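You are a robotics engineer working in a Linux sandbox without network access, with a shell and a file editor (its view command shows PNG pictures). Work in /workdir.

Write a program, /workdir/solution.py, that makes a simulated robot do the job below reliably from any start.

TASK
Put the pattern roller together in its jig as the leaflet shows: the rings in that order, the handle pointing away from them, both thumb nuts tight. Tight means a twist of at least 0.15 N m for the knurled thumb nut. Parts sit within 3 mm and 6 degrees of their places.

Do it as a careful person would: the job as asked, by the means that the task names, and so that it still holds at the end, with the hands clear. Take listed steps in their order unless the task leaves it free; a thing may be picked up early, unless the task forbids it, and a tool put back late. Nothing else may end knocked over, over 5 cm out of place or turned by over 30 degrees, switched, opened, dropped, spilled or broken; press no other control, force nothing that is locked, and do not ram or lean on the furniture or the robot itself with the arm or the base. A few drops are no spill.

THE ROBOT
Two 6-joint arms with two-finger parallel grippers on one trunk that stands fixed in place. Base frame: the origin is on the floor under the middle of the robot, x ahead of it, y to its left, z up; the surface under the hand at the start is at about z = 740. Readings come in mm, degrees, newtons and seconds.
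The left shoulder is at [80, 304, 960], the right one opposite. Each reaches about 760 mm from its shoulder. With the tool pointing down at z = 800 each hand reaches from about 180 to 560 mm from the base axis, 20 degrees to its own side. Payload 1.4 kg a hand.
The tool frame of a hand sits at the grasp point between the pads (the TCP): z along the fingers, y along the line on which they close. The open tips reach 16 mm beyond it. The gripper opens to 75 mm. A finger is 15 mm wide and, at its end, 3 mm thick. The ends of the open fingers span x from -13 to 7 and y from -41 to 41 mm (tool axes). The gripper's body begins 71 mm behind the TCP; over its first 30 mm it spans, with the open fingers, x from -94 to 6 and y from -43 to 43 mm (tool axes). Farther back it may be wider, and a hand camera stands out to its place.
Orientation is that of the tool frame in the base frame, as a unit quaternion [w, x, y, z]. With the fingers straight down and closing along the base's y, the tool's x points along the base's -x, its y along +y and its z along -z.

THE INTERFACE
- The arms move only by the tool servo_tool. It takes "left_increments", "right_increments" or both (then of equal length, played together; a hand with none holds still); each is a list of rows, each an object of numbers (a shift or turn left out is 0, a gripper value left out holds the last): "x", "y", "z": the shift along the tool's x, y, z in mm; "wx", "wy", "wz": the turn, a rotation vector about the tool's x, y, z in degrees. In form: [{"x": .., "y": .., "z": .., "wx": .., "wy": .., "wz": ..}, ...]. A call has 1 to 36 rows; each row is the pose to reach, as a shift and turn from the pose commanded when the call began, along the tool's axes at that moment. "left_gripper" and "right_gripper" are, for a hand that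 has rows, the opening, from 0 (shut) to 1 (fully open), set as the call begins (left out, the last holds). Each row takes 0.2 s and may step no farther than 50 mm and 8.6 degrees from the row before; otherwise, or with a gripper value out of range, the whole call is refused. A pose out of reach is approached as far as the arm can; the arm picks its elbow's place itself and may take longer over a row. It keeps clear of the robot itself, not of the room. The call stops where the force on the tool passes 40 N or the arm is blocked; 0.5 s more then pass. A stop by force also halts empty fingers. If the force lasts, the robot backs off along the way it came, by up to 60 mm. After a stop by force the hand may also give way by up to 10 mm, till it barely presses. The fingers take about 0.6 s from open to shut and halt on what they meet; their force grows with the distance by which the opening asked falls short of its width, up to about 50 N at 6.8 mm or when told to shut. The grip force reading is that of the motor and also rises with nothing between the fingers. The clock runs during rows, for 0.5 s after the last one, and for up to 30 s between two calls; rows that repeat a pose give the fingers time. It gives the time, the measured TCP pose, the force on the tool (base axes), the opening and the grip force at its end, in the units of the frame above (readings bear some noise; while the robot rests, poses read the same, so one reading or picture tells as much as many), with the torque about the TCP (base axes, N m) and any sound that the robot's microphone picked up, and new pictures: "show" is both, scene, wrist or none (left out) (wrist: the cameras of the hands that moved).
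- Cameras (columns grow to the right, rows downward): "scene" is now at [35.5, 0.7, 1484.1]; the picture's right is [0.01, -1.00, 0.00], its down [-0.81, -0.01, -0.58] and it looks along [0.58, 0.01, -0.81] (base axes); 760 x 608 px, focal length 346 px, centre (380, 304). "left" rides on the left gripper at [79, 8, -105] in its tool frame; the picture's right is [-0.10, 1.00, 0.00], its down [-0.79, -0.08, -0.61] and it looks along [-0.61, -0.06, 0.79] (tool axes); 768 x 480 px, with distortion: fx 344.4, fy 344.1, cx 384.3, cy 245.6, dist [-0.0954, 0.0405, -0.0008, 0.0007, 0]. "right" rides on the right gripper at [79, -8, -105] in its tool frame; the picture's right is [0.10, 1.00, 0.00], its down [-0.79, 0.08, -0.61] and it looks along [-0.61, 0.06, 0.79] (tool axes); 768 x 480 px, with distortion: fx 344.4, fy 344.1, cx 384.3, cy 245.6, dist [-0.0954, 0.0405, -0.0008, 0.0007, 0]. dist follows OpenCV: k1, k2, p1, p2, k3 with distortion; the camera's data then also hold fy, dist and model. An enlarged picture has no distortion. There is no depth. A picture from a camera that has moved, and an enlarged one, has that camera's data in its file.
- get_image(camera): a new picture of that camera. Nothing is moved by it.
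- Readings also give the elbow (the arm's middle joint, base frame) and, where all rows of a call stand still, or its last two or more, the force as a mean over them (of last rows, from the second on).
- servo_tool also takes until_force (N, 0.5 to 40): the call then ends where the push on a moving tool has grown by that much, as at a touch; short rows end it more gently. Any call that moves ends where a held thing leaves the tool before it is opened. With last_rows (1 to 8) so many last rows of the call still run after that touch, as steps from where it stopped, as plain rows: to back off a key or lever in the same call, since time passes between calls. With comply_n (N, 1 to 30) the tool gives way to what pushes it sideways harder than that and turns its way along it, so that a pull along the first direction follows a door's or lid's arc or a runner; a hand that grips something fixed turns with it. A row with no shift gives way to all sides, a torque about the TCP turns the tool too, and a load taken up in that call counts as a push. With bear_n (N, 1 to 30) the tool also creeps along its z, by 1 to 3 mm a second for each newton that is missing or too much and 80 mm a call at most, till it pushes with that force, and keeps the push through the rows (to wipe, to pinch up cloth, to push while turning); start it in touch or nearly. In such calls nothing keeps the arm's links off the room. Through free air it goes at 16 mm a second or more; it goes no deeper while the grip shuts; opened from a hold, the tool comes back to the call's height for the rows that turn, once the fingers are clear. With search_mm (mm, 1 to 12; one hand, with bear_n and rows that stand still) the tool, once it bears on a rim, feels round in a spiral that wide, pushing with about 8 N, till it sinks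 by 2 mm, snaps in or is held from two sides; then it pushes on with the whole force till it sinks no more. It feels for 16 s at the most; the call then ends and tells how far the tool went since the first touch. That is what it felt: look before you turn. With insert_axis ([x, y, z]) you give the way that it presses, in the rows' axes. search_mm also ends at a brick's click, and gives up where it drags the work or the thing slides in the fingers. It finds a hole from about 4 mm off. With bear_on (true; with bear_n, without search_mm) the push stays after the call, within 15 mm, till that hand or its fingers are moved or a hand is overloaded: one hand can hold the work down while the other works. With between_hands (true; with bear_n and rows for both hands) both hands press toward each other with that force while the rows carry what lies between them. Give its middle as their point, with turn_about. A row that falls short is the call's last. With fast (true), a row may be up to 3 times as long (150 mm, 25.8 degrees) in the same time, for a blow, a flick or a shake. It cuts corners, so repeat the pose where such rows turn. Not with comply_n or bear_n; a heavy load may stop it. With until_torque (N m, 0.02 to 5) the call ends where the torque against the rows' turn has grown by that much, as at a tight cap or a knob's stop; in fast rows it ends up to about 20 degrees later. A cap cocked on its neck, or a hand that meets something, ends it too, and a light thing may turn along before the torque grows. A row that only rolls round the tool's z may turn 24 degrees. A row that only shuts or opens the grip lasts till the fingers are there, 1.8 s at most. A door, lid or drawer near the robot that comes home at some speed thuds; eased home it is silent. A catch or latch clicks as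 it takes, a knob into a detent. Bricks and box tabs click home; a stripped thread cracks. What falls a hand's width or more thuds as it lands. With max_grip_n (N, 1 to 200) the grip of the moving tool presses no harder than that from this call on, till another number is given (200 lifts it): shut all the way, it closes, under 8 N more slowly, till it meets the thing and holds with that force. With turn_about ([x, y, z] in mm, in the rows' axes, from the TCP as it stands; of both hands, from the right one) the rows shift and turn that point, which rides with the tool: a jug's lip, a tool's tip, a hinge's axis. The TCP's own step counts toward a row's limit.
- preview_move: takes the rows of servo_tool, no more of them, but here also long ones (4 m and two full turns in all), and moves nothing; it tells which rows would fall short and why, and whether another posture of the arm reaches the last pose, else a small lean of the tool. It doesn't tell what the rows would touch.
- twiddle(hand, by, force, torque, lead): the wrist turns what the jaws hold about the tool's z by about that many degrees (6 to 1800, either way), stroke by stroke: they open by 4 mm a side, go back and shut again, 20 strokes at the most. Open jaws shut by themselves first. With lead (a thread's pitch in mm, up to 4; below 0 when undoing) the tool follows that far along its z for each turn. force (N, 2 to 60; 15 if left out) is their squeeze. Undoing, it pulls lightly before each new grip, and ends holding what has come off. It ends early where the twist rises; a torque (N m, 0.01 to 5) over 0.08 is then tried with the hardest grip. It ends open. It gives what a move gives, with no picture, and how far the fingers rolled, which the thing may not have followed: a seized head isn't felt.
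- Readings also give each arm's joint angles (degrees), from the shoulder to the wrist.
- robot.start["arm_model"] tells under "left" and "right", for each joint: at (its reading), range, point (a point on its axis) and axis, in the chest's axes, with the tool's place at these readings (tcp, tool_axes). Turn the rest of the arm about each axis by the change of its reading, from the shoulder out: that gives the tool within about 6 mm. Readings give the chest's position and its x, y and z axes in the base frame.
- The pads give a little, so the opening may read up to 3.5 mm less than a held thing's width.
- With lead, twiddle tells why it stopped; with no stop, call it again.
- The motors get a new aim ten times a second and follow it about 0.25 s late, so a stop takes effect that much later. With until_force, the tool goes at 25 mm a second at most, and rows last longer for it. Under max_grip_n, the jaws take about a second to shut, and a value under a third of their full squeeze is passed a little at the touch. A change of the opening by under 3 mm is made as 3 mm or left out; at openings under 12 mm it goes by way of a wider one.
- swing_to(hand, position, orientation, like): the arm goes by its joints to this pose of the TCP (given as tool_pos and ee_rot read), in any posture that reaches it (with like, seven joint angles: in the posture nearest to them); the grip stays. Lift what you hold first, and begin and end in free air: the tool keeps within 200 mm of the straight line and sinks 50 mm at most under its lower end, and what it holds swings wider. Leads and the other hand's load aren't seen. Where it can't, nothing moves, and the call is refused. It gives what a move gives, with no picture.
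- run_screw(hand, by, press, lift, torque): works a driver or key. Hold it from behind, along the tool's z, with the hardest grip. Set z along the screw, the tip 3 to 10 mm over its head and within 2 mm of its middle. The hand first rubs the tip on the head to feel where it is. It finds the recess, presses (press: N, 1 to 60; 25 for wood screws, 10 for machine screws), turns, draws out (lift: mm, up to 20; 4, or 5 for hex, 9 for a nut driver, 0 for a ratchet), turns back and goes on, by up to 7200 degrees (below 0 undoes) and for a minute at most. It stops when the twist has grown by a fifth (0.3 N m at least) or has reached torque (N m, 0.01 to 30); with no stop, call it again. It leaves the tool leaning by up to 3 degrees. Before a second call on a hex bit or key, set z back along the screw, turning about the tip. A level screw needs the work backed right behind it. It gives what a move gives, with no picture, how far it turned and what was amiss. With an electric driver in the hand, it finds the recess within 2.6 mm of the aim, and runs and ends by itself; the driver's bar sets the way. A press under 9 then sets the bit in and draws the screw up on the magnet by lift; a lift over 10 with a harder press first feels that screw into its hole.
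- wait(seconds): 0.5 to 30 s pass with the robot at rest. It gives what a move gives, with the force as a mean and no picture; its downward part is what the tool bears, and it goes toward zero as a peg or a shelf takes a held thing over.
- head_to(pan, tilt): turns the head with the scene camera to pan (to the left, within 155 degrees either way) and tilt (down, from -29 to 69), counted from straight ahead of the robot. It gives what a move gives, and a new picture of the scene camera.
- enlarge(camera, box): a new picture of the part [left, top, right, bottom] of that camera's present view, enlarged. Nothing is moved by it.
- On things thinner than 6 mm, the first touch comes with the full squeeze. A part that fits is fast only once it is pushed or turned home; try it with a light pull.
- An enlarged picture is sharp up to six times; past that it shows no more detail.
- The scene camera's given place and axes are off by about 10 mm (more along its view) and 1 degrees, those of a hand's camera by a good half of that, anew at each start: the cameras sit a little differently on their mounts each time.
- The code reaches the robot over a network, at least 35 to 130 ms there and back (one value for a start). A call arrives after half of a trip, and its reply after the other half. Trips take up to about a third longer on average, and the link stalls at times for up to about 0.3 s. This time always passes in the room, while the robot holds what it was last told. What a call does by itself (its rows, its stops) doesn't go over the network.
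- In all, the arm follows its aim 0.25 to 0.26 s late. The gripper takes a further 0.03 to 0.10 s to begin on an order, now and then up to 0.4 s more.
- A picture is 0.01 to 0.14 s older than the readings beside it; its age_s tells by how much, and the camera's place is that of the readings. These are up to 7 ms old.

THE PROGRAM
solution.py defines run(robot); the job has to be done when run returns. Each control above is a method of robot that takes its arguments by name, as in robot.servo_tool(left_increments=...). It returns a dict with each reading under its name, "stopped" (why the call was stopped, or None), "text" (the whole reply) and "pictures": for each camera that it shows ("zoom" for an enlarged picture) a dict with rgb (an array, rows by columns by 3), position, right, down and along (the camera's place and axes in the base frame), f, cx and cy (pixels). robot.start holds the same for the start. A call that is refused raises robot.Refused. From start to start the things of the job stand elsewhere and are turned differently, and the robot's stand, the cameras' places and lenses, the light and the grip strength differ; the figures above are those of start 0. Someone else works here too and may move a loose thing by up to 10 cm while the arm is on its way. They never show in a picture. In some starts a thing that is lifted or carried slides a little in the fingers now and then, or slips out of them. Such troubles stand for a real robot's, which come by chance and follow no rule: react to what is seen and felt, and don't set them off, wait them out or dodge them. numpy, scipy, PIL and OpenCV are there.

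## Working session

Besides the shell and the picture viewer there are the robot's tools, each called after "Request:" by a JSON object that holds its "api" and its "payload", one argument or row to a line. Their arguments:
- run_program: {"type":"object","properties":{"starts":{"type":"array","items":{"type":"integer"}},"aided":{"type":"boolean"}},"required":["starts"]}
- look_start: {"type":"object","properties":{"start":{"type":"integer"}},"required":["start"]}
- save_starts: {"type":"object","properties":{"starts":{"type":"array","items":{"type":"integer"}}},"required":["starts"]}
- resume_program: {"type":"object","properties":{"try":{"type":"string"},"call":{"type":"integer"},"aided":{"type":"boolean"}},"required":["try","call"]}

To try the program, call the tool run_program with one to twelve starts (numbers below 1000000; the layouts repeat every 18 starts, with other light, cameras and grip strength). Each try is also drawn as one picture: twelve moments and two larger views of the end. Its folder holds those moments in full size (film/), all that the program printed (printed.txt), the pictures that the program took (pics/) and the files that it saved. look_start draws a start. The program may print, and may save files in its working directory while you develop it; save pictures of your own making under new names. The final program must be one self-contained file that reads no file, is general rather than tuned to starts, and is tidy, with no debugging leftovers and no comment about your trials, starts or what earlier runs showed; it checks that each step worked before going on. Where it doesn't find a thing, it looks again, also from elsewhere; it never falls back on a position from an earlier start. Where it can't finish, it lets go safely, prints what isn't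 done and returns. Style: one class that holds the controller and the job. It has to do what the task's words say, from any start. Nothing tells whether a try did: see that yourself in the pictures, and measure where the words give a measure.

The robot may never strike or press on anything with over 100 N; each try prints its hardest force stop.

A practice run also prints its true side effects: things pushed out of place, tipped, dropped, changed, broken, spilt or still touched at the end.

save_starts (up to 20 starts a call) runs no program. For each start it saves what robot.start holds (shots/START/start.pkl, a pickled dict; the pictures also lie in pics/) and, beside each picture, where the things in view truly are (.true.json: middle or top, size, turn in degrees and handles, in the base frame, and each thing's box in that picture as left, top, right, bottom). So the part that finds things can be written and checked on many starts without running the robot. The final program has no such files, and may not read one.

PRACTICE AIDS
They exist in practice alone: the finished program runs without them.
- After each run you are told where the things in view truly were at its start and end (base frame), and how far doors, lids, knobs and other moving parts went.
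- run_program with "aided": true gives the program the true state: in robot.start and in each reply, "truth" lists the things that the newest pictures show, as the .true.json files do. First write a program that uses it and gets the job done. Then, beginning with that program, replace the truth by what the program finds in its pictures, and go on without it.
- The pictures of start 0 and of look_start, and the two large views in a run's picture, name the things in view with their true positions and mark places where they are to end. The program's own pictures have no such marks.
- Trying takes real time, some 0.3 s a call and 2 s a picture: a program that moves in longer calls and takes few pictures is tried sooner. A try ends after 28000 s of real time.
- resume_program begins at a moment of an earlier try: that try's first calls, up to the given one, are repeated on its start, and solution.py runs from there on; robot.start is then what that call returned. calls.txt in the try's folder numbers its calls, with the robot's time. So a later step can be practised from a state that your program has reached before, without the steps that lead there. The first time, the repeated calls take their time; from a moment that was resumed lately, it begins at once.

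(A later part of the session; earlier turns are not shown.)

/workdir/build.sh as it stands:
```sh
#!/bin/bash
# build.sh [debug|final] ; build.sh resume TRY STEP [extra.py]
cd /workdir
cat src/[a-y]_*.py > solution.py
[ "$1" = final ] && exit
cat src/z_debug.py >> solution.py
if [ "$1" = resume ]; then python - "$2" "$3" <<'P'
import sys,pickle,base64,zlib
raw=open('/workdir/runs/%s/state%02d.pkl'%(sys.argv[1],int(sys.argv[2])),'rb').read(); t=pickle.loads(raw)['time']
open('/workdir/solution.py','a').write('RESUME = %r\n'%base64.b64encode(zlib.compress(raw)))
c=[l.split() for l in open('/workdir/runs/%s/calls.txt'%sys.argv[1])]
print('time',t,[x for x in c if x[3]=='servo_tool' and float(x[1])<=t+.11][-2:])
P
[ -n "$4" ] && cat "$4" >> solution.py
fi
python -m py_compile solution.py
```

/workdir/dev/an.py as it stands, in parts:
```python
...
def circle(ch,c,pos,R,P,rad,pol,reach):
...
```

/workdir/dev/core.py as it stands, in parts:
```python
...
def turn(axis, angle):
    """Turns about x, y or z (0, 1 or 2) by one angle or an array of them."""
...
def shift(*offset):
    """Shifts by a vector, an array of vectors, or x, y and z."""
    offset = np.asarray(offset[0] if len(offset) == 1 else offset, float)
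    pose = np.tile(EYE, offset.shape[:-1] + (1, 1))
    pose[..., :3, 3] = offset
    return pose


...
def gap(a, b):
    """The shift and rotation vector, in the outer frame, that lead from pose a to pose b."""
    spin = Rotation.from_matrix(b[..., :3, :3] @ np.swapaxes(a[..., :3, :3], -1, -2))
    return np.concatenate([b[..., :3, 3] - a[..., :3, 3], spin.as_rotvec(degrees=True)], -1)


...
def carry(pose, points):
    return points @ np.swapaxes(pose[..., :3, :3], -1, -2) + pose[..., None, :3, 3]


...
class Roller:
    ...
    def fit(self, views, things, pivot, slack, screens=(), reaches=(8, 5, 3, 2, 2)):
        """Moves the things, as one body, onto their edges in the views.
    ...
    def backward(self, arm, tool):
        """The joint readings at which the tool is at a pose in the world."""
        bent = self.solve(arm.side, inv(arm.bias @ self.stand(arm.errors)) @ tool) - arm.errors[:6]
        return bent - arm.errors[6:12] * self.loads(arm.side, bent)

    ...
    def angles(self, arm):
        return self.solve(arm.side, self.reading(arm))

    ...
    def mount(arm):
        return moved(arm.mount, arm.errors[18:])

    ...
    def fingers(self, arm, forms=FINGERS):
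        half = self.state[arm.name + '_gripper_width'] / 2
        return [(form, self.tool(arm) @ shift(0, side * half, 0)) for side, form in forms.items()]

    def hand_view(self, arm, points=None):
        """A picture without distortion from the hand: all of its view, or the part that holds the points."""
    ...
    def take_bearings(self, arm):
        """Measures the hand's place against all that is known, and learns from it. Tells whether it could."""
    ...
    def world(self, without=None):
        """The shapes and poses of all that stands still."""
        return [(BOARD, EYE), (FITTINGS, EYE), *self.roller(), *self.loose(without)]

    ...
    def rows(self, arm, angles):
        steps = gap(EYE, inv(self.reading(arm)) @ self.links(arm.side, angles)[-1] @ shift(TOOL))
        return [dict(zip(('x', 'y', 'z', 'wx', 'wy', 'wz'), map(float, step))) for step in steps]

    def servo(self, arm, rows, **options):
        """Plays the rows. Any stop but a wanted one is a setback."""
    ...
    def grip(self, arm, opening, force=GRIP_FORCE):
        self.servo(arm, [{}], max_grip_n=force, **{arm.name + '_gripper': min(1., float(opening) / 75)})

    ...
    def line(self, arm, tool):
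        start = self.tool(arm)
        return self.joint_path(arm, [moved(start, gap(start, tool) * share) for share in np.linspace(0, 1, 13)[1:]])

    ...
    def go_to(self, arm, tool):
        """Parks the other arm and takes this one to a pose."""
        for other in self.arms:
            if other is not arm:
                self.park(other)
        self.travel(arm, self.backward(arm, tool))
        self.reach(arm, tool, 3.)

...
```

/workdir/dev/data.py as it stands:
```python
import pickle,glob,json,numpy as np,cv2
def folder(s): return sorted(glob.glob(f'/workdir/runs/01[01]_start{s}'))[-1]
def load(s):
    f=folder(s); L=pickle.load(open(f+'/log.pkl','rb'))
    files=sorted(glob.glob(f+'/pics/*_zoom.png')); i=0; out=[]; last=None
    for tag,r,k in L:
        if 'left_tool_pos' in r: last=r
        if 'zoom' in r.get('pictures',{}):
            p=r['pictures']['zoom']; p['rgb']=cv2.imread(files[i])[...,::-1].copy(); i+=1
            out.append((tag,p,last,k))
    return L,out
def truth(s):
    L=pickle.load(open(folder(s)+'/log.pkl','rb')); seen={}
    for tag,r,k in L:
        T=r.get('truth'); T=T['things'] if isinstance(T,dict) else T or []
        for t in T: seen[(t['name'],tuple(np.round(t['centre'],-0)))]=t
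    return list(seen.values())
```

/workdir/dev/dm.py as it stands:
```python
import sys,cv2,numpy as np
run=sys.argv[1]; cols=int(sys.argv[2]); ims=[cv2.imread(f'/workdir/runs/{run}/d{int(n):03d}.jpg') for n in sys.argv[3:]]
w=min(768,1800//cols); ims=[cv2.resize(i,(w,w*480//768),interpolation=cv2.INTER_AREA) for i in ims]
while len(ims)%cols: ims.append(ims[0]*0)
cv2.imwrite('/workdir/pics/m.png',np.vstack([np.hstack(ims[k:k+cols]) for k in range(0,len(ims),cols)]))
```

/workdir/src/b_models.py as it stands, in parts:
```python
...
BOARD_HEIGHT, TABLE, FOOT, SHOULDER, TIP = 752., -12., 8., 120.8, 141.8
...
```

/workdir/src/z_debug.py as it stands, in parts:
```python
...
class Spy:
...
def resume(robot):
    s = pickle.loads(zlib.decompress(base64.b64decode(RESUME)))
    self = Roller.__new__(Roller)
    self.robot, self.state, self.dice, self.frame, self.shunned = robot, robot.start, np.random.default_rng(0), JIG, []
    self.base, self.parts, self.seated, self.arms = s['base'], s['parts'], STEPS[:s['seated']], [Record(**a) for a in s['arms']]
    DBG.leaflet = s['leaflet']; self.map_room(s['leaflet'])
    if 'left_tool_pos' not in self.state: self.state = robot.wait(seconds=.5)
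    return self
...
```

View /workdir/pics/m.png

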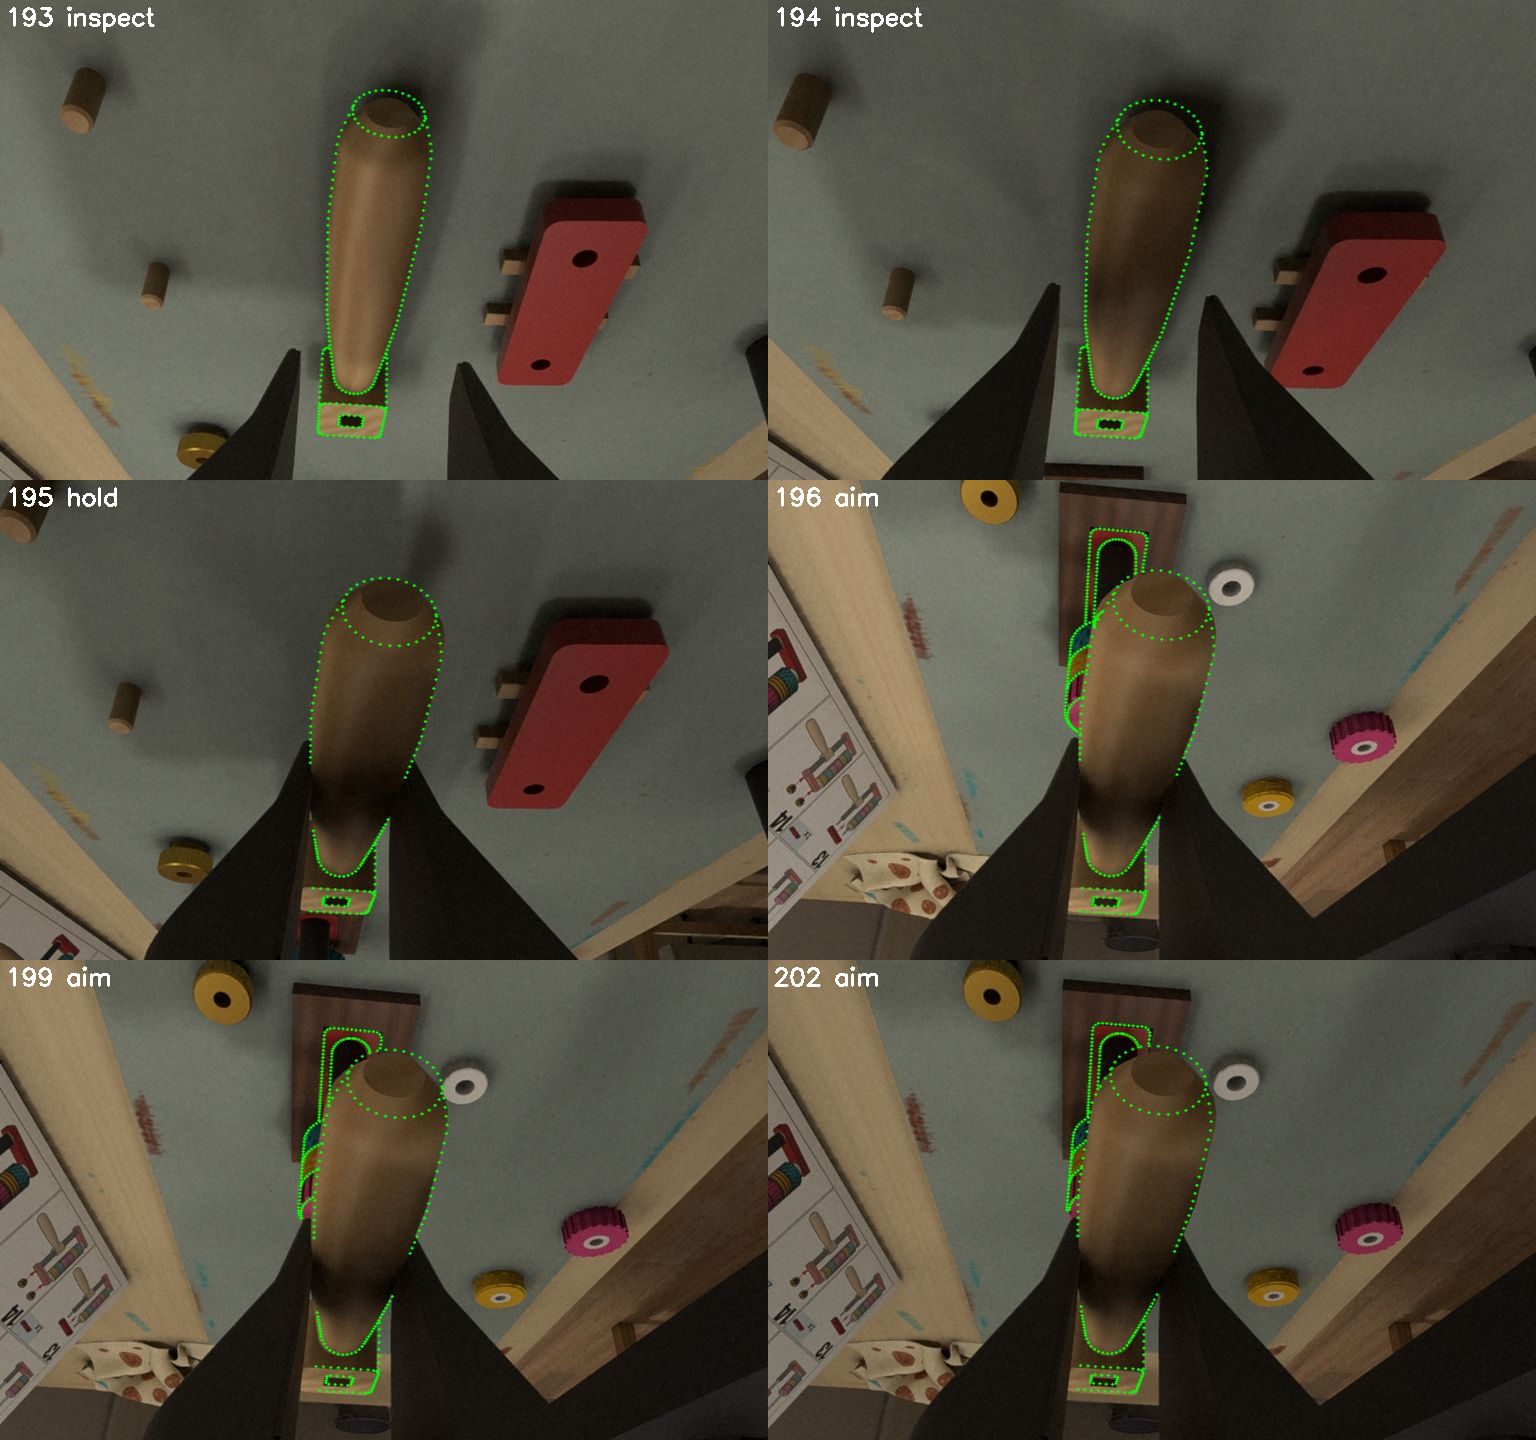

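```bash
cd /workdir && python - <<'P'
import cv2,glob,json,numpy as np,pickle
fs=sorted(glob.glob('runs/015_start5/pics/*_zoom.png'))
print(len(fs)); print(open(fs[40].replace('.png','.json')).read())
print(open('runs/015_start5/calls.txt').read().split('\n')[95:135])
P
sed -n 31,69p runs/015_start5/out.txt | cut -c1-200; python dev/dm.py 015_start5 2 6 10 19 24
```

```text
352
{"position": [304.2, -20.1, 964.7], "right": [-0.2619, 0.963, -0.064], "down": [0.4026, 0.1692, 0.8995], "along": [0.8771, 0.2098, -0.4321], "f": 851.4, "cx": 247.7, "cy": 361.3, "age_s": 0.119}
['96 141.9 s servo_tool', '97 143.7 s servo_tool', '98 143.8 s enlarge', '99 147.3 s servo_tool', '100 147.5 s enlarge', '101 147.7 s enlarge', '102 149.0 s servo_tool', '103 150.0 s servo_tool', '104 151.0 s servo_tool', '105 151.1 s enlarge', '106 152.2 s servo_tool', '107 153.2 s servo_tool', '108 153.3 s enlarge', '109 155.3 s servo_tool', '110 155.4 s enlarge', '111 156.9 s servo_tool', '112 157.9 s servo_tool', '113 158.9 s servo_tool', '114 159.0 s enlarge', '115 160.1 s servo_tool', '116 160.2 s enlarge', '117 161.3 s servo_tool', '118 162.3 s servo_tool', '119 163.4 s servo_tool', '120 164.4 s servo_tool', '121 164.5 s enlarge', '122 165.6 s servo_tool', '123 165.7 s enlarge', '124 167.6 s servo_tool', '125 167.7 s enlarge', '126 169.0 s servo_tool', '127 170.0 s servo_tool', '128 171.0 s servo_tool', '129 172.1 s servo_tool', '130 173.1 s servo_tool', '131 173.2 s enlarge', '132 175.1 s servo_tool', '133 175.2 s enlarge', '134 179.1 s servo_tool', '135 179.9 s servo_tool']
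  85.8 pick: True [98 95 98]
       travel left to [ 32.7  45.2 171.5] h-0 l20 r-0 pace [36. 36. 36.]
  89.2 take_bearings: left True off [-0.7 -1.3  0.3 -0.2 -0.1 -0.1] bias [ 0.2 -0.1 -0.  -0.1  0.   0. ] [95]
  89.2 check_aim: [  0.4  24.3 159.6] ax[-0.   0.2] yaw-39.5 corr [-0.7  0.2  0.9] slid [ 0.1  0.  -0.1  0.2] F [-5.  3. -2.] #5 TRUE [  1.  24. 159.] t0 y173.0 [84 98]
  94.1 check_aim: [  0.5  24.4 148.7] ax[0.  0.1] yaw-40.6 corr [0.1 0.1 0.6] slid [ 0. -0.  0. -0.] F [ 2. -2.  0.] #6 TRUE [  1.  24. 148.] t0 y172.0 [86 94]
  97.4 check_aim: [  0.3  25.2 149.5] ax[-0.2  0. ] yaw-39.8 corr [ 0.1 -0.   0.8] slid [-0.   0.   0.1 -0.1] F [-2.  1. -1.] #7 TRUE [  0.  25. 149.] t0 y173.0 [86 96]
  99.5 check_aim: [ -0.7  24.9 142.9] ax[-0.2  0.1] yaw-39.8 corr [0.7 0.8 0.9] slid [-0.  -0.   0.1  0. ] F [1. 0. 0.] #8 TRUE [ -1.  25. 142.] t0 y173.0 [83 98]
 104.4 check_aim: [ -0.7  24.8 127.3] ax[ 0.4 -0.3] yaw-40.2 corr [0.6 1.  0.5] slid [-0. -0.  0. -0.] F [ 3. -2.  0.] #9 TRUE [ -1.  25. 126.] t0 y173.0 [79 95]
 108.7 check_aim: [ -1.1  24.3 127.7] ax[0.1 0.1] yaw-40.3 corr [0.1 0.2 0.7] slid [-0.  0.  0. -0.] F [-1.  1. -2.] #10 TRUE [ -1.  24. 127.] t0 y173.0 [81 95]
 110.9 check_aim: [ -0.7  24.2 127.1] ax[ 0.1 -0.1] yaw-39.9 corr [-0.4 -1.  -0.1] slid [ 0.  0. -0. -0.] F [ 0. -0.  1.] #11 TRUE [ -1.  24. 127.] t0 y173.0 [82 93]
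 112.3 check_aim: [ -0.   24.8 127.6] ax[ 0.1 -0. ] yaw-39.8 corr [-0.4 -0.9 -0. ] slid [-0. -0.  0.  0.] F [-3.  0. -0.] #12 TRUE [  0.  25. 128.] t0 y173.0 [84 95]
 114.3 check_aim: [  0.2  25.5 120.8] ax[0.1 0.2] yaw-40.1 corr [-0.6 -0.7 -0.2] slid [-0.   0.  -0.1  0.4] F [ 0. -1.  0.] #13 TRUE [  1.  26. 121.] t0 y173.0 [82 97]
       release at [32.8 45.  73.5] h-0 l20 r-0 [35.1 44.9 59.9] ax[ 0. -0.] yaw-40.1
 120.5 find_on_rod: 0.0 score 0.80 at seat 0.80 median -0.03 #14 TRUE [35. 45. 12.] t0 y165.0 
===== step 1 sleeve time 120.5 real 142
       plan sleeve right q0.85 open 33 [  61.8 -347.2   35.5] h-1 l30 r0 
       travel left to [-155.5  418.4  268.7] h-2 l-5 r-0 pace [14. 36. 36.]
       travel right to [  34.2 -346.8   83.2] h-1 l30 r0 pace [36. 36. 36.]
 132.4 take_bearings: right True off [-2.2 -0.8  0.5 -0.  -0.5  0.1] bias [-0.1 -0.2 -0.4  0.1 -0.3 -0. ] [78 78 78]
 132.4 inspect: sleeve [  64.1 -347.2   22.2] ax[-0. -0.] yaw-0.8 moved [-1.1  0.1 -0.  -0.  -0.  -0. ] #15 TRUE [  65. -347.   22.] t0 y103.0 [99]
 135.4 inspect: sleeve [  63.9 -346.9   22.2] ax[-0.  0.] yaw-0.8 moved [-0.1  0.3  0.  -0.  -0.  -0. ] #16 TRUE [  65. -347.   22.] t0 y103.0 [98]
 143.7 check_hold: slid [-0.3 -0.   1.8 -0.  -0.3  0. ] w 16.6 #17 [100]
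 143.7 pick: True [ 99  98 100]
       travel right to [ 30.6  -5.7 190.8] h10 l30 r-0 pace [26. 36. 36.]
 147.3 take_bearings: right True off [ 0.1  0.7  0.4 -0.   0.3  0.1] bias [-0.4  0.2  0.1  0.  -0.   0.1] [94]
 147.3 check_aim: [  0.8 -25.4 175.3] ax[ 0.7 -0.1] yaw10.4 corr [0.1 0.1 0.1] slid [-0.2  0.   0.3  0. ] F [-3. -3. -1.] #18 TRUE [  1. -25. 175.] t1 y114.0 [88 93]
 151.0 check_aim: [  1.3 -26.  168. ] ax[-0.2  0.1] yaw9.8 corr [ 1.1 -1.   1. ] slid [ 0.1 -0.  -0.1 -0. ] F [1. 1. 0.] #19 TRUE [  1. -26. 167.] t0 y114.0 [81 97]
 153.2 check_aim: [  0.5 -25.1 166.5] ax[ 0.  -0.1] yaw9.9 corr [ 1.7 -1.5  0.5] slid [-0.  0.  0.  0.] F [-1. -2. -1.] #20 TRUE [  0. -25. 166.] t0 y114.0 [80 99]
 155.3 check_aim: [ -1.2 -25.6 159.2] ax[0.1 0.1] yaw10.1 corr [ 1.2 -1.3  0.5] slid [-0. -0.  0. -0.] F [3. 2. 0.] #21 TRUE [ -1. -25. 158.] t0 y114.0 [ 84 100]
 158.9 check_aim: [ -0.2 -24.6 144.6] ax[-0.1 -0.1] yaw10.2 corr [ 1.3 -1.3 -0.7] slid [ 0.1 -0.  -0.1  0. ] F [ 2.  2. -1.] #22 TRUE [  0. -24. 145.] t0 y114.0 [92 97]
 160.1 check_aim: [ -0.2 -24.7 147.9] ax[-0.2 -0.3] yaw10.2 corr [ 1.3 -1.4  0.9] slid [ 0. -0. -0. -0.] F [-0.  0. -1.] #23 TRUE [  0. -25. 146.] t0 y114.0 [86 98]
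 164.4 reach: miss [ 0.4 -0.3  1.6  0.  -0.1 -0.2] 
 164.4 check_aim: [ -0.8 -24.2 143. ] ax[ 0.1 -0. ] yaw10.2 corr [ 0.8 -0.9 -0.5] slid [-0.1  0.   0.1 -0. ] F [2. 2. 1.] #24 TRUE [ -1. -24. 143.] t0 y114.0 [93 96]
 165.6 check_aim: [ -1.  -24.1 146. ] ax[ 0.3 -0. ] yaw9.9 corr [-0.  -0.1 -0.7] slid [-0.  0. -0.  0.] F [-1. -1. -2.] #25 TRUE [ -1. -24. 146.] t0 y114.0 [95 96]
 167.6 check_aim: [ -0.3 -24.6 141.1] ax[-0.2 -0.2] yaw9.8 corr [-0.1 -0.2 -0.1] slid [ 0. -0.  0.  0.] F [ 2.  1. -0.] #26 TRUE [  0. -24. 141.] t0 y114.0 [94 96]
 173.1 check_aim: [ -0.3 -25.3 145.8] ax[-0.1 -0. ] yaw10.1 corr [ 0.2 -0.2 -0.5] slid [-0. -0.  0.  0.] F [-2. -1. -0.] #27 TRUE [  0. -25. 146.] t0 y114.0 [94 98]
 175.1 check_aim: [ -0.5 -25.5 140.3] ax[ 0.  -0.1] yaw9.8 corr [ 1.2 -1.2 -0.3] slid [ 0.   0.  -0.1 -0. ] F [ 0. -0.  1.] #28 TRUE [ -1. -25. 141.] t0 y114.0 [ 93 100]
       release at [32.2 -7.3 67.9] h10 l30 r0 [36.7 -6.6 53.1] ax[ 0.  -0.1] yaw9.9
 181.9 find_on_rod: 0.0 score 0.89 at seat 0.89 median 0.00 #29 TRUE [35. -5. 30.] t0 y117.0 
```

View /workdir/pics/m.png

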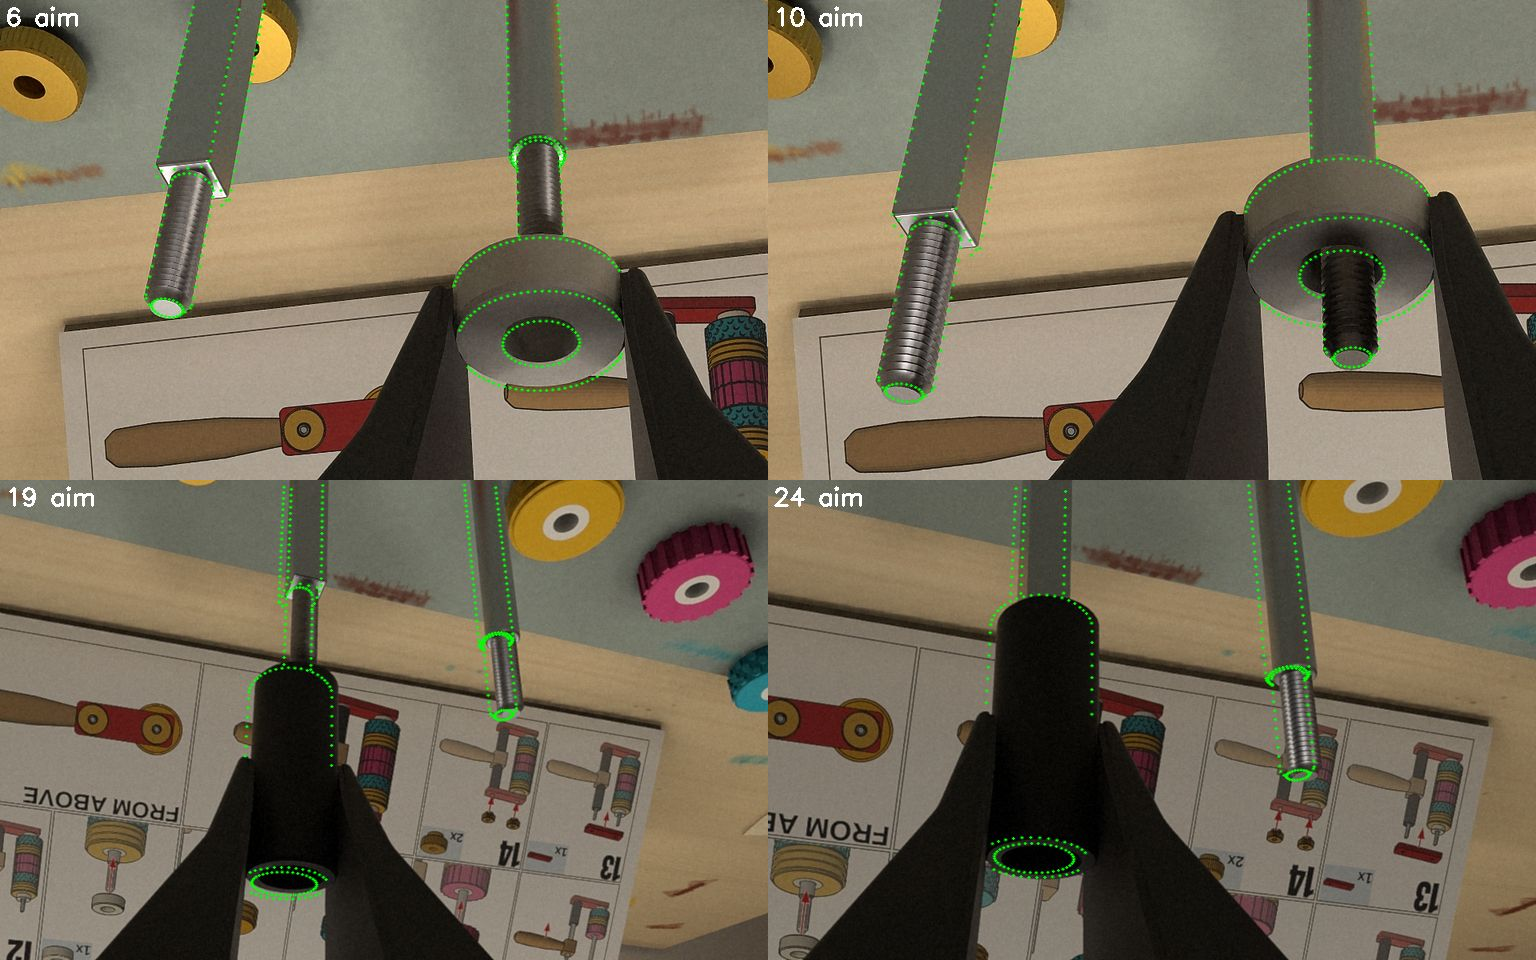

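```bash
cd /workdir && cat > dev/x6.py <<'P'
def run(robot):
    self = resume(Spy(robot)); log = []
    rng = np.random.default_rng(1)
    for arm, pose in ((self.arms[1], shift(30, -5, 185) @ turn(2, 10) @ turn(1, 180 - 25)), (self.arms[0], shift(35, 55, 185) @ turn(2, -85) @ turn(1, 180 - 30))):
        self.grip(arm, 75)
        self.go_to(arm, pose); self.take_bearings(arm)
        q0 = self.angles(arm); target = q0.copy()
        for k in range(70):
            before = self.angles(arm)
            size = rng.choice([.1, .25, .5, 1.])
            want = rng.normal(size=6) * size * np.array([.6, .6, .8, 1.2, 1.2, 1.5]) - .3 * (before - q0) * min(1, size * 2)
            if k < 2: want = np.ones(6) * (1 - 2 * k) * 1.
            n = (2, 2, 5)[k % 3]
            self.servo(arm, self.rows(arm, np.array([before + want * min(1, (i + 1) / (n - 1)) for i in range(n)])))
            after = self.angles(arm); later = None
            if k % 10 == 5:
                self.state = robot.wait(seconds=1.5); later = self.angles(arm)
            rods = carry(self.frame, np.array([(0, y, z) for y in (-33, 33) for z in (70, TIP + 3)]))
            views = [self.hand_view(arm), self.hand_view(arm, rods)]
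            motion, share, info = self.fit(views, self.world(), views[0].pose[:3, 3], (2, 2, 2, .6, .6, .6), self.fingers(arm), (12, 8, 6, 4, 3, 2, 2))
            log.append(dict(arm=arm.name, before=before, want=want, n=n, after=after, later=later, cam=inv(motion) @ views[0].pose, share=share, info=info,
                            model=views[0].pose, mount=self.mount(arm), errors=arm.errors.copy(), bias=arm.bias, base=self.base, joints=self.state[arm.name + '_joint angles']))
    pickle.dump(log, open('log.pkl', 'wb'))
P
./build.sh resume 015_start5 0 dev/x6.py
```

```text
time 57.8 [['30', '53.8', 's', 'servo_tool'], ['32', '57.8', 's', 'servo_tool']]
```

Request:
{"api": "resume_program", "payload": {
  "try": "015_start5",
  "call": 32
}}

```text
start 5: the program ran to its end; ended at 336 s after 442 calls; force stops 0; side effects: none; picture: runs/016_start5/film.png
truly, at the start (base frame, mm): white bush middle [307.0, 98.0, 756.0], turned -147.0 degrees; teal pattern ring middle [520.0, 287.0, 760.0], turned -128.0 degrees; yellow pattern ring middle [463.0, 127.0, 760.0], turned 38.0 degrees; pink pattern ring middle [477.0, 198.0, 760.0], turned 76.0 degrees; pink pattern ring middle [241.0, 139.0, 760.0], turned -16.0 degrees; teal pattern ring middle [282.0, 356.0, 760.0], turned -131.0 degrees; yellow pattern ring middle [277.0, 226.0, 760.0], turned -40.0 degrees; white bush middle [362.0, 28.0, 756.0], turned 169.0 degrees; black sleeve middle [264.0, -154.0, 774.0], turned -9.0 degrees; black sleeve middle [450.0, -327.0, 774.0], turned 103.0 degrees; wooden handle middle [410.0, -181.0, 764.0], turned -93.0 degrees; side plate middle [350.0, -180.0, 761.0], turned -87.0 degrees; knurled thumb nut middle [476.0, -11.0, 759.0],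 turned -126.0 degrees; knurled thumb nut middle [481.0, -69.0, 759.0], turned -68.0 degrees; roller frame middle [420.0, 40.0, 823.0], turned -90.0 degrees; roller project board middle [385.0, 20.0, 753.0], turned -90.0 degrees
truly, at the end (base frame, mm): white bush middle [307.0, 98.0, 756.0], turned -147.0 degrees; teal pattern ring middle [520.0, 287.0, 760.0], turned -128.0 degrees; yellow pattern ring middle [463.0, 127.0, 760.0], turned 38.0 degrees; pink pattern ring middle [477.0, 198.0, 760.0], turned 76.0 degrees; pink pattern ring middle [241.0, 139.0, 760.0], turned -16.0 degrees; teal pattern ring middle [282.0, 356.0, 760.0], turned -131.0 degrees; yellow pattern ring middle [277.0, 226.0, 760.0], turned -40.0 degrees; white bush middle [362.0, 28.0, 756.0], turned 169.0 degrees; black sleeve middle [264.0, -154.0, 774.0], turned -9.0 degrees; black sleeve middle [450.0, -327.0, 774.0], turned 103.0 degrees; wooden handle middle [410.0, -181.0, 764.0], turned -93.0 degrees; side plate middle [350.0, -180.0, 761.0], turned -87.0 degrees; knurled thumb nut middle [476.0, -11.0, 759.0], turned -126.0 degrees; knurled thumb nut middle [481.0, -69.0, 759.0], turned -68.0 degrees; roller frame middle [420.0, 40.0, 823.0], turned -90.0 degrees; roller project board middle [385.0, 20.0, 753.0], turned -90.0 degrees
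```

```bash
cd /workdir && cat > dev/an5.py <<'P'
from lab import *
import pickle
from PIL import Image, ImageDraw
log=pickle.load(open('/workdir/runs/016_start5/log.pkl','rb'))
r=Roller.__new__(Roller); r.base=log[0]['base']
W=np.full((1200,1800,3),255,np.uint8)
def plot(cx,cy,xs,ys,sx,sy,col,line=True):
    cv2.line(W,(cx-145,cy),(cx+145,cy),(200,200,200));cv2.line(W,(cx,cy-145),(cx,cy+145),(200,200,200))
    for t in np.arange(-1,1.01,.5): cv2.line(W,(cx-3,int(cy-t*140)),(cx+3,int(cy-t*140)),(0,0,0))
    p=np.c_[cx+xs*sx,cy-ys*sy].astype(np.int32)
    if line: cv2.polylines(W,[p],False,(210,210,210))
    for u in p: cv2.circle(W,tuple(map(int,u)),2,col,-1)
for a,name in enumerate(('right','left')):
    L=[l for l in log if l['arm']==name]
    want=np.array([l['want'] for l in L]); got=np.array([l['after']-l['before'] for l in L])
    print(name,'share',np.mean([l['share'] for l in L]),'creep',np.array([l['later']-l['after'] for l in L if l['later'] is not None]))
    fin=np.array([l['after'] if l['later'] is None else l['later'] for l in L])
    e=np.cumsum(want,0)-(np.array([l['after'] for l in L])-L[0]['before']); e-=e.mean(0)
    print('lag range',np.ptp(e,axis=0))
    arm=Record(side=1 if name=='right' else -1,errors=L[0]['errors'],bias=L[0]['bias'])
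    true=np.array([r.backward(arm,l['cam']@inv(l['mount'])) for l in L]); model=np.array([r.backward(arm,l['model']@inv(l['mount'])) for l in L])
    play=true-model; print('play sd',play.std(0),'cart',np.array([gap(l['model']@inv(l['mount']),l['cam']@inv(l['mount'])) for l in L]).std(0))
    for j in range(6):
        plot(150+300*j,150+600*a,want[:,j],e[:,j],100,280,(0,0,255),False)
        plot(150+300*j,450+600*a,got[:,j],play[:,j]-play[:,j].mean(),100,280,(255,0,0),False)
    pickle.dump((want,got,e,play,fin),open(f'/workdir/dev/fr_{name}.pkl','wb'))
cv2.imwrite('/workdir/pics/m.png',W)
P
cd dev && python an5.py
```

```text
right share 0.9043175297524796 creep [[ 0.    0.    0.    0.    0.    0.  ]
 [ 0.    0.    0.    0.    0.    0.  ]
 [ 0.01 -0.02  0.03 -0.01  0.    0.01]
 [ 0.    0.    0.    0.    0.    0.  ]
 [ 0.    0.    0.    0.    0.    0.  ]
 [ 0.    0.    0.    0.    0.    0.  ]
 [ 0.    0.    0.    0.    0.    0.  ]]
lag range [0.4  1.09 1.84 1.11 0.99 0.88]
play sd [0.11 0.08 0.14 0.1  0.06 0.05] cart [0.65 0.69 0.22 0.05 0.05 0.11]
left share 0.9011806789519067 creep [[ 0.    0.    0.    0.    0.    0.  ]
 [ 0.    0.    0.    0.    0.    0.  ]
 [ 0.    0.    0.    0.    0.    0.  ]
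 [-0.04  0.13 -0.2   0.24 -0.1  -0.06]
 [ 0.    0.    0.    0.    0.    0.  ]
 [ 0.    0.    0.    0.    0.    0.  ]
 [ 0.    0.    0.    0.    0.    0.  ]]
lag range [0.54 1.   1.53 1.41 0.99 0.81]
play sd [0.13 0.06 0.1  0.1  0.06 0.06] cart [0.48 0.74 0.24 0.05 0.06 0.13]
```

View /workdir/pics/m.png

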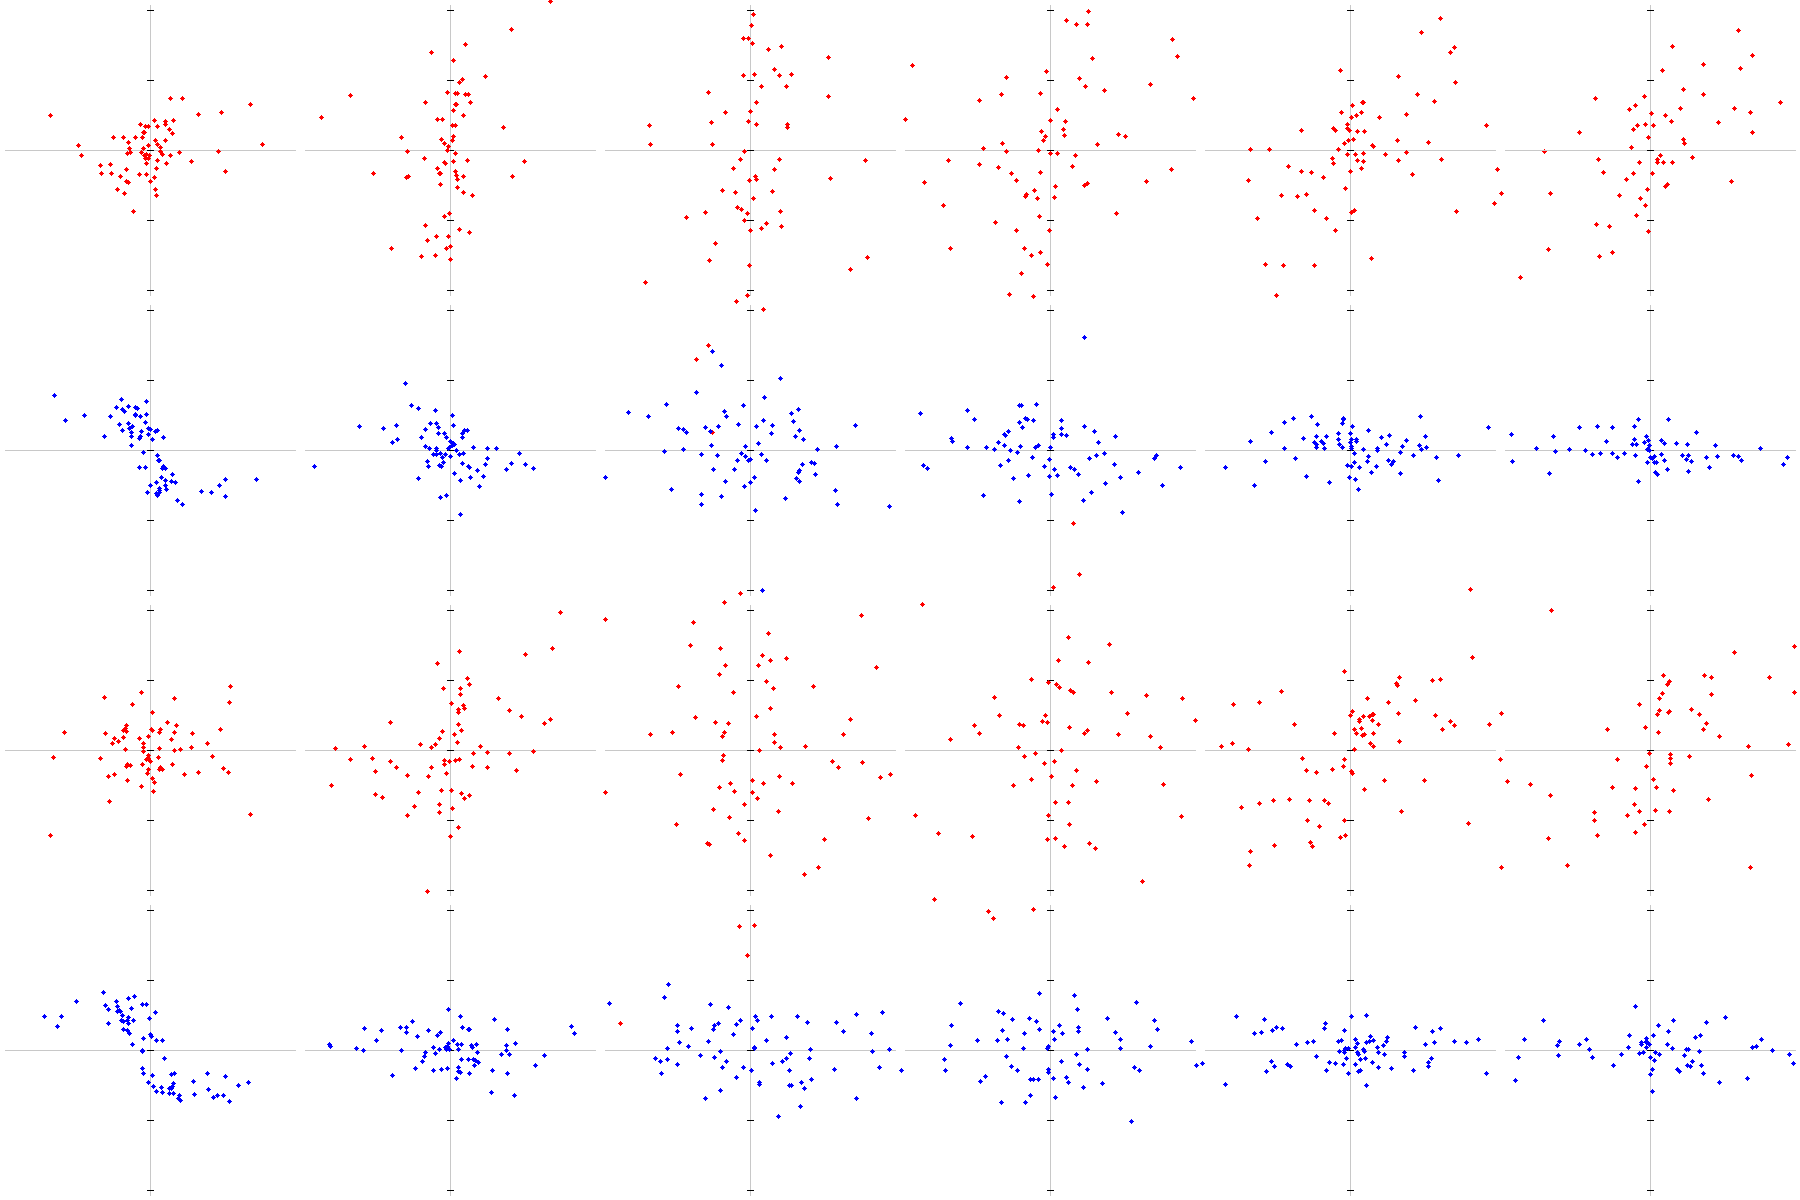

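```bash
cd /workdir/dev && python - <<'P'
import pickle,numpy as np,cv2
from scipy.optimize import minimize
np.set_printoptions(precision=2,suppress=True,linewidth=200)
W=np.full((1200,1800,3),255,np.uint8)
for a,name in enumerate(('right','left')):
    want,got,e,play,fin=pickle.load(open(f'fr_{name}.pkl','rb'))
    for j in range(6):
        def sim(d):
            s=d;out=[]
            for w,g in zip(want[:,j],got[:,j]):
                t=s+w; m=t-np.clip(t,-d,d); out.append(m); s=np.clip(t-g,-d,d)
            return np.array(out)
        ds=np.arange(0,.6,.01); er=[np.std(sim(d)[2:]-got[2:,j]) for d in ds]
        print(name,j,'raw %.3f'%er[0],'best d %.2f err %.3f'%(ds[np.argmin(er)],min(er)))
        cx,cy=150+300*j,300+600*a
        cv2.line(W,(cx-140,cy+140),(cx+140,cy-140),(200,200,200));cv2.line(W,(cx-140,cy),(cx+140,cy),(200,200,200));cv2.line(W,(cx,cy-140),(cx,cy+140),(200,200,200))
        for k in range(1,70): cv2.circle(W,(int(cx+want[k,j]*140),int(cy-got[k,j]*140)),3,(0,0,255) if want[k-1,j]>0 else (255,0,0),-1)
    print(np.c_[want[:25,1:4],got[:25,1:4]])
cv2.imwrite('../pics/m.png',W)
P
```

```text
right 0 raw 0.101 best d 0.06 err 0.085
right 1 raw 0.214 best d 0.15 err 0.192
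right 2 raw 0.388 best d 0.21 err 0.364
right 3 raw 0.292 best d 0.15 err 0.244
right 4 raw 0.227 best d 0.13 err 0.176
right 5 raw 0.216 best d 0.12 err 0.170
[[ 1.    1.    1.    0.83  1.05  0.64]
 [-1.   -1.   -1.   -0.66 -1.45 -0.41]
 [ 0.06  0.07 -0.12  0.1  -0.09 -0.3 ]
 [-0.24  1.18  1.23 -0.25  1.73  0.66]
 [ 0.03 -0.14  0.55  0.11 -0.38  0.73]
 [ 0.16  0.   -0.7   0.05  0.14 -0.67]
 [-0.13 -0.17 -0.38  0.14 -0.39 -0.12]
 [-0.24  0.05  0.38 -0.04 -0.29  0.41]
 [ 0.18 -0.53  0.27 -0.29  0.48 -0.3 ]
 [ 0.04 -0.03 -1.37 -0.08 -0.26 -1.22]
 [ 0.13 -0.42  0.16  0.2  -0.24 -0.  ]
 [ 0.04  0.    0.14  0.33 -0.84  0.55]
 [ 0.05  0.11 -0.49 -0.08  0.53 -0.63]
 [-0.49 -0.01  0.73 -0.44  0.12  0.34]
 [-0.05  0.38 -1.26  0.04 -0.13 -0.55]
 [ 0.06 -0.13  0.39 -0.19  0.5  -0.22]
 [-0.09 -0.38  0.69  0.19 -1.02  1.13]
 [-0.02  0.25  0.   -0.31  0.41  0.07]
 [ 0.15  0.32 -0.47 -0.01  0.52 -0.51]
 [-0.19 -0.63  0.47 -0.16 -0.67  0.48]
 [-0.08  0.29 -0.24  0.23  0.08 -0.06]
 [ 0.09 -0.41 -0.66 -0.11 -0.05 -0.83]
 [-0.13 -0.13  0.75  0.   -0.32  0.71]
 [-0.05 -0.27 -0.51  0.03 -0.33 -0.4 ]
 [-0.11  0.05  0.14  0.    0.    0.  ]]
left 0 raw 0.111 best d 0.01 err 0.110
left 1 raw 0.194 best d 0.15 err 0.189
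left 2 raw 0.335 best d 0.04 err 0.328
left 3 raw 0.310 best d 0.06 err 0.293
left 4 raw 0.219 best d 0.16 err 0.178
left 5 raw 0.239 best d 0.16 err 0.195
[[ 1.    1.    1.    1.21  0.62  1.05]
 [-1.   -1.   -1.   -0.86 -0.95 -0.99]
 [ 0.02 -0.25 -0.02  0.2  -0.73  0.33]
 [-0.07  0.55  0.59 -0.5   1.52 -0.1 ]
 [ 0.1   0.88 -0.14  0.1   0.5   0.25]
 [-0.06 -0.15 -0.01  0.2  -0.07 -0.27]
 [ 0.23 -1.98  0.2   0.25 -2.49  0.7 ]
 [-0.3   0.02 -0.51 -0.38  0.54 -0.89]
 [ 0.09 -0.73 -0.76 -0.04 -0.62 -0.72]
 [-0.11  0.82  0.34 -0.    0.6   0.37]
 [-0.54  0.94  1.46 -0.43  0.84  1.41]
 [-0.19 -0.36 -0.56 -0.26 -0.1  -0.64]
 [-0.6   0.55  2.1  -0.69  0.33  2.12]
 [ 0.95 -0.77  0.12  0.95 -0.82  0.29]
 [ 0.05  0.37 -0.77  0.19  0.1  -0.47]
 [ 0.59  1.27  0.23  0.57  1.3   0.05]
 [ 0.11  0.25 -0.19  0.03  0.51 -0.21]
 [ 0.37 -0.26 -1.81  0.45 -0.29 -1.68]
 [-0.06 -0.21 -0.25 -0.01  0.1  -0.47]
 [ 0.12 -0.54  1.11  0.22 -0.9   1.08]
 [-1.18 -0.42 -0.31 -1.21  0.03 -0.39]
 [-0.21 -0.3  -0.26 -0.25 -0.5  -0.26]
 [-0.18  0.42  0.97 -0.21  0.41  0.86]
 [ 0.13 -0.1  -1.27 -0.09  0.4  -1.6 ]
 [-0.13 -0.03  0.29 -0.28  0.08  0.18]]
```

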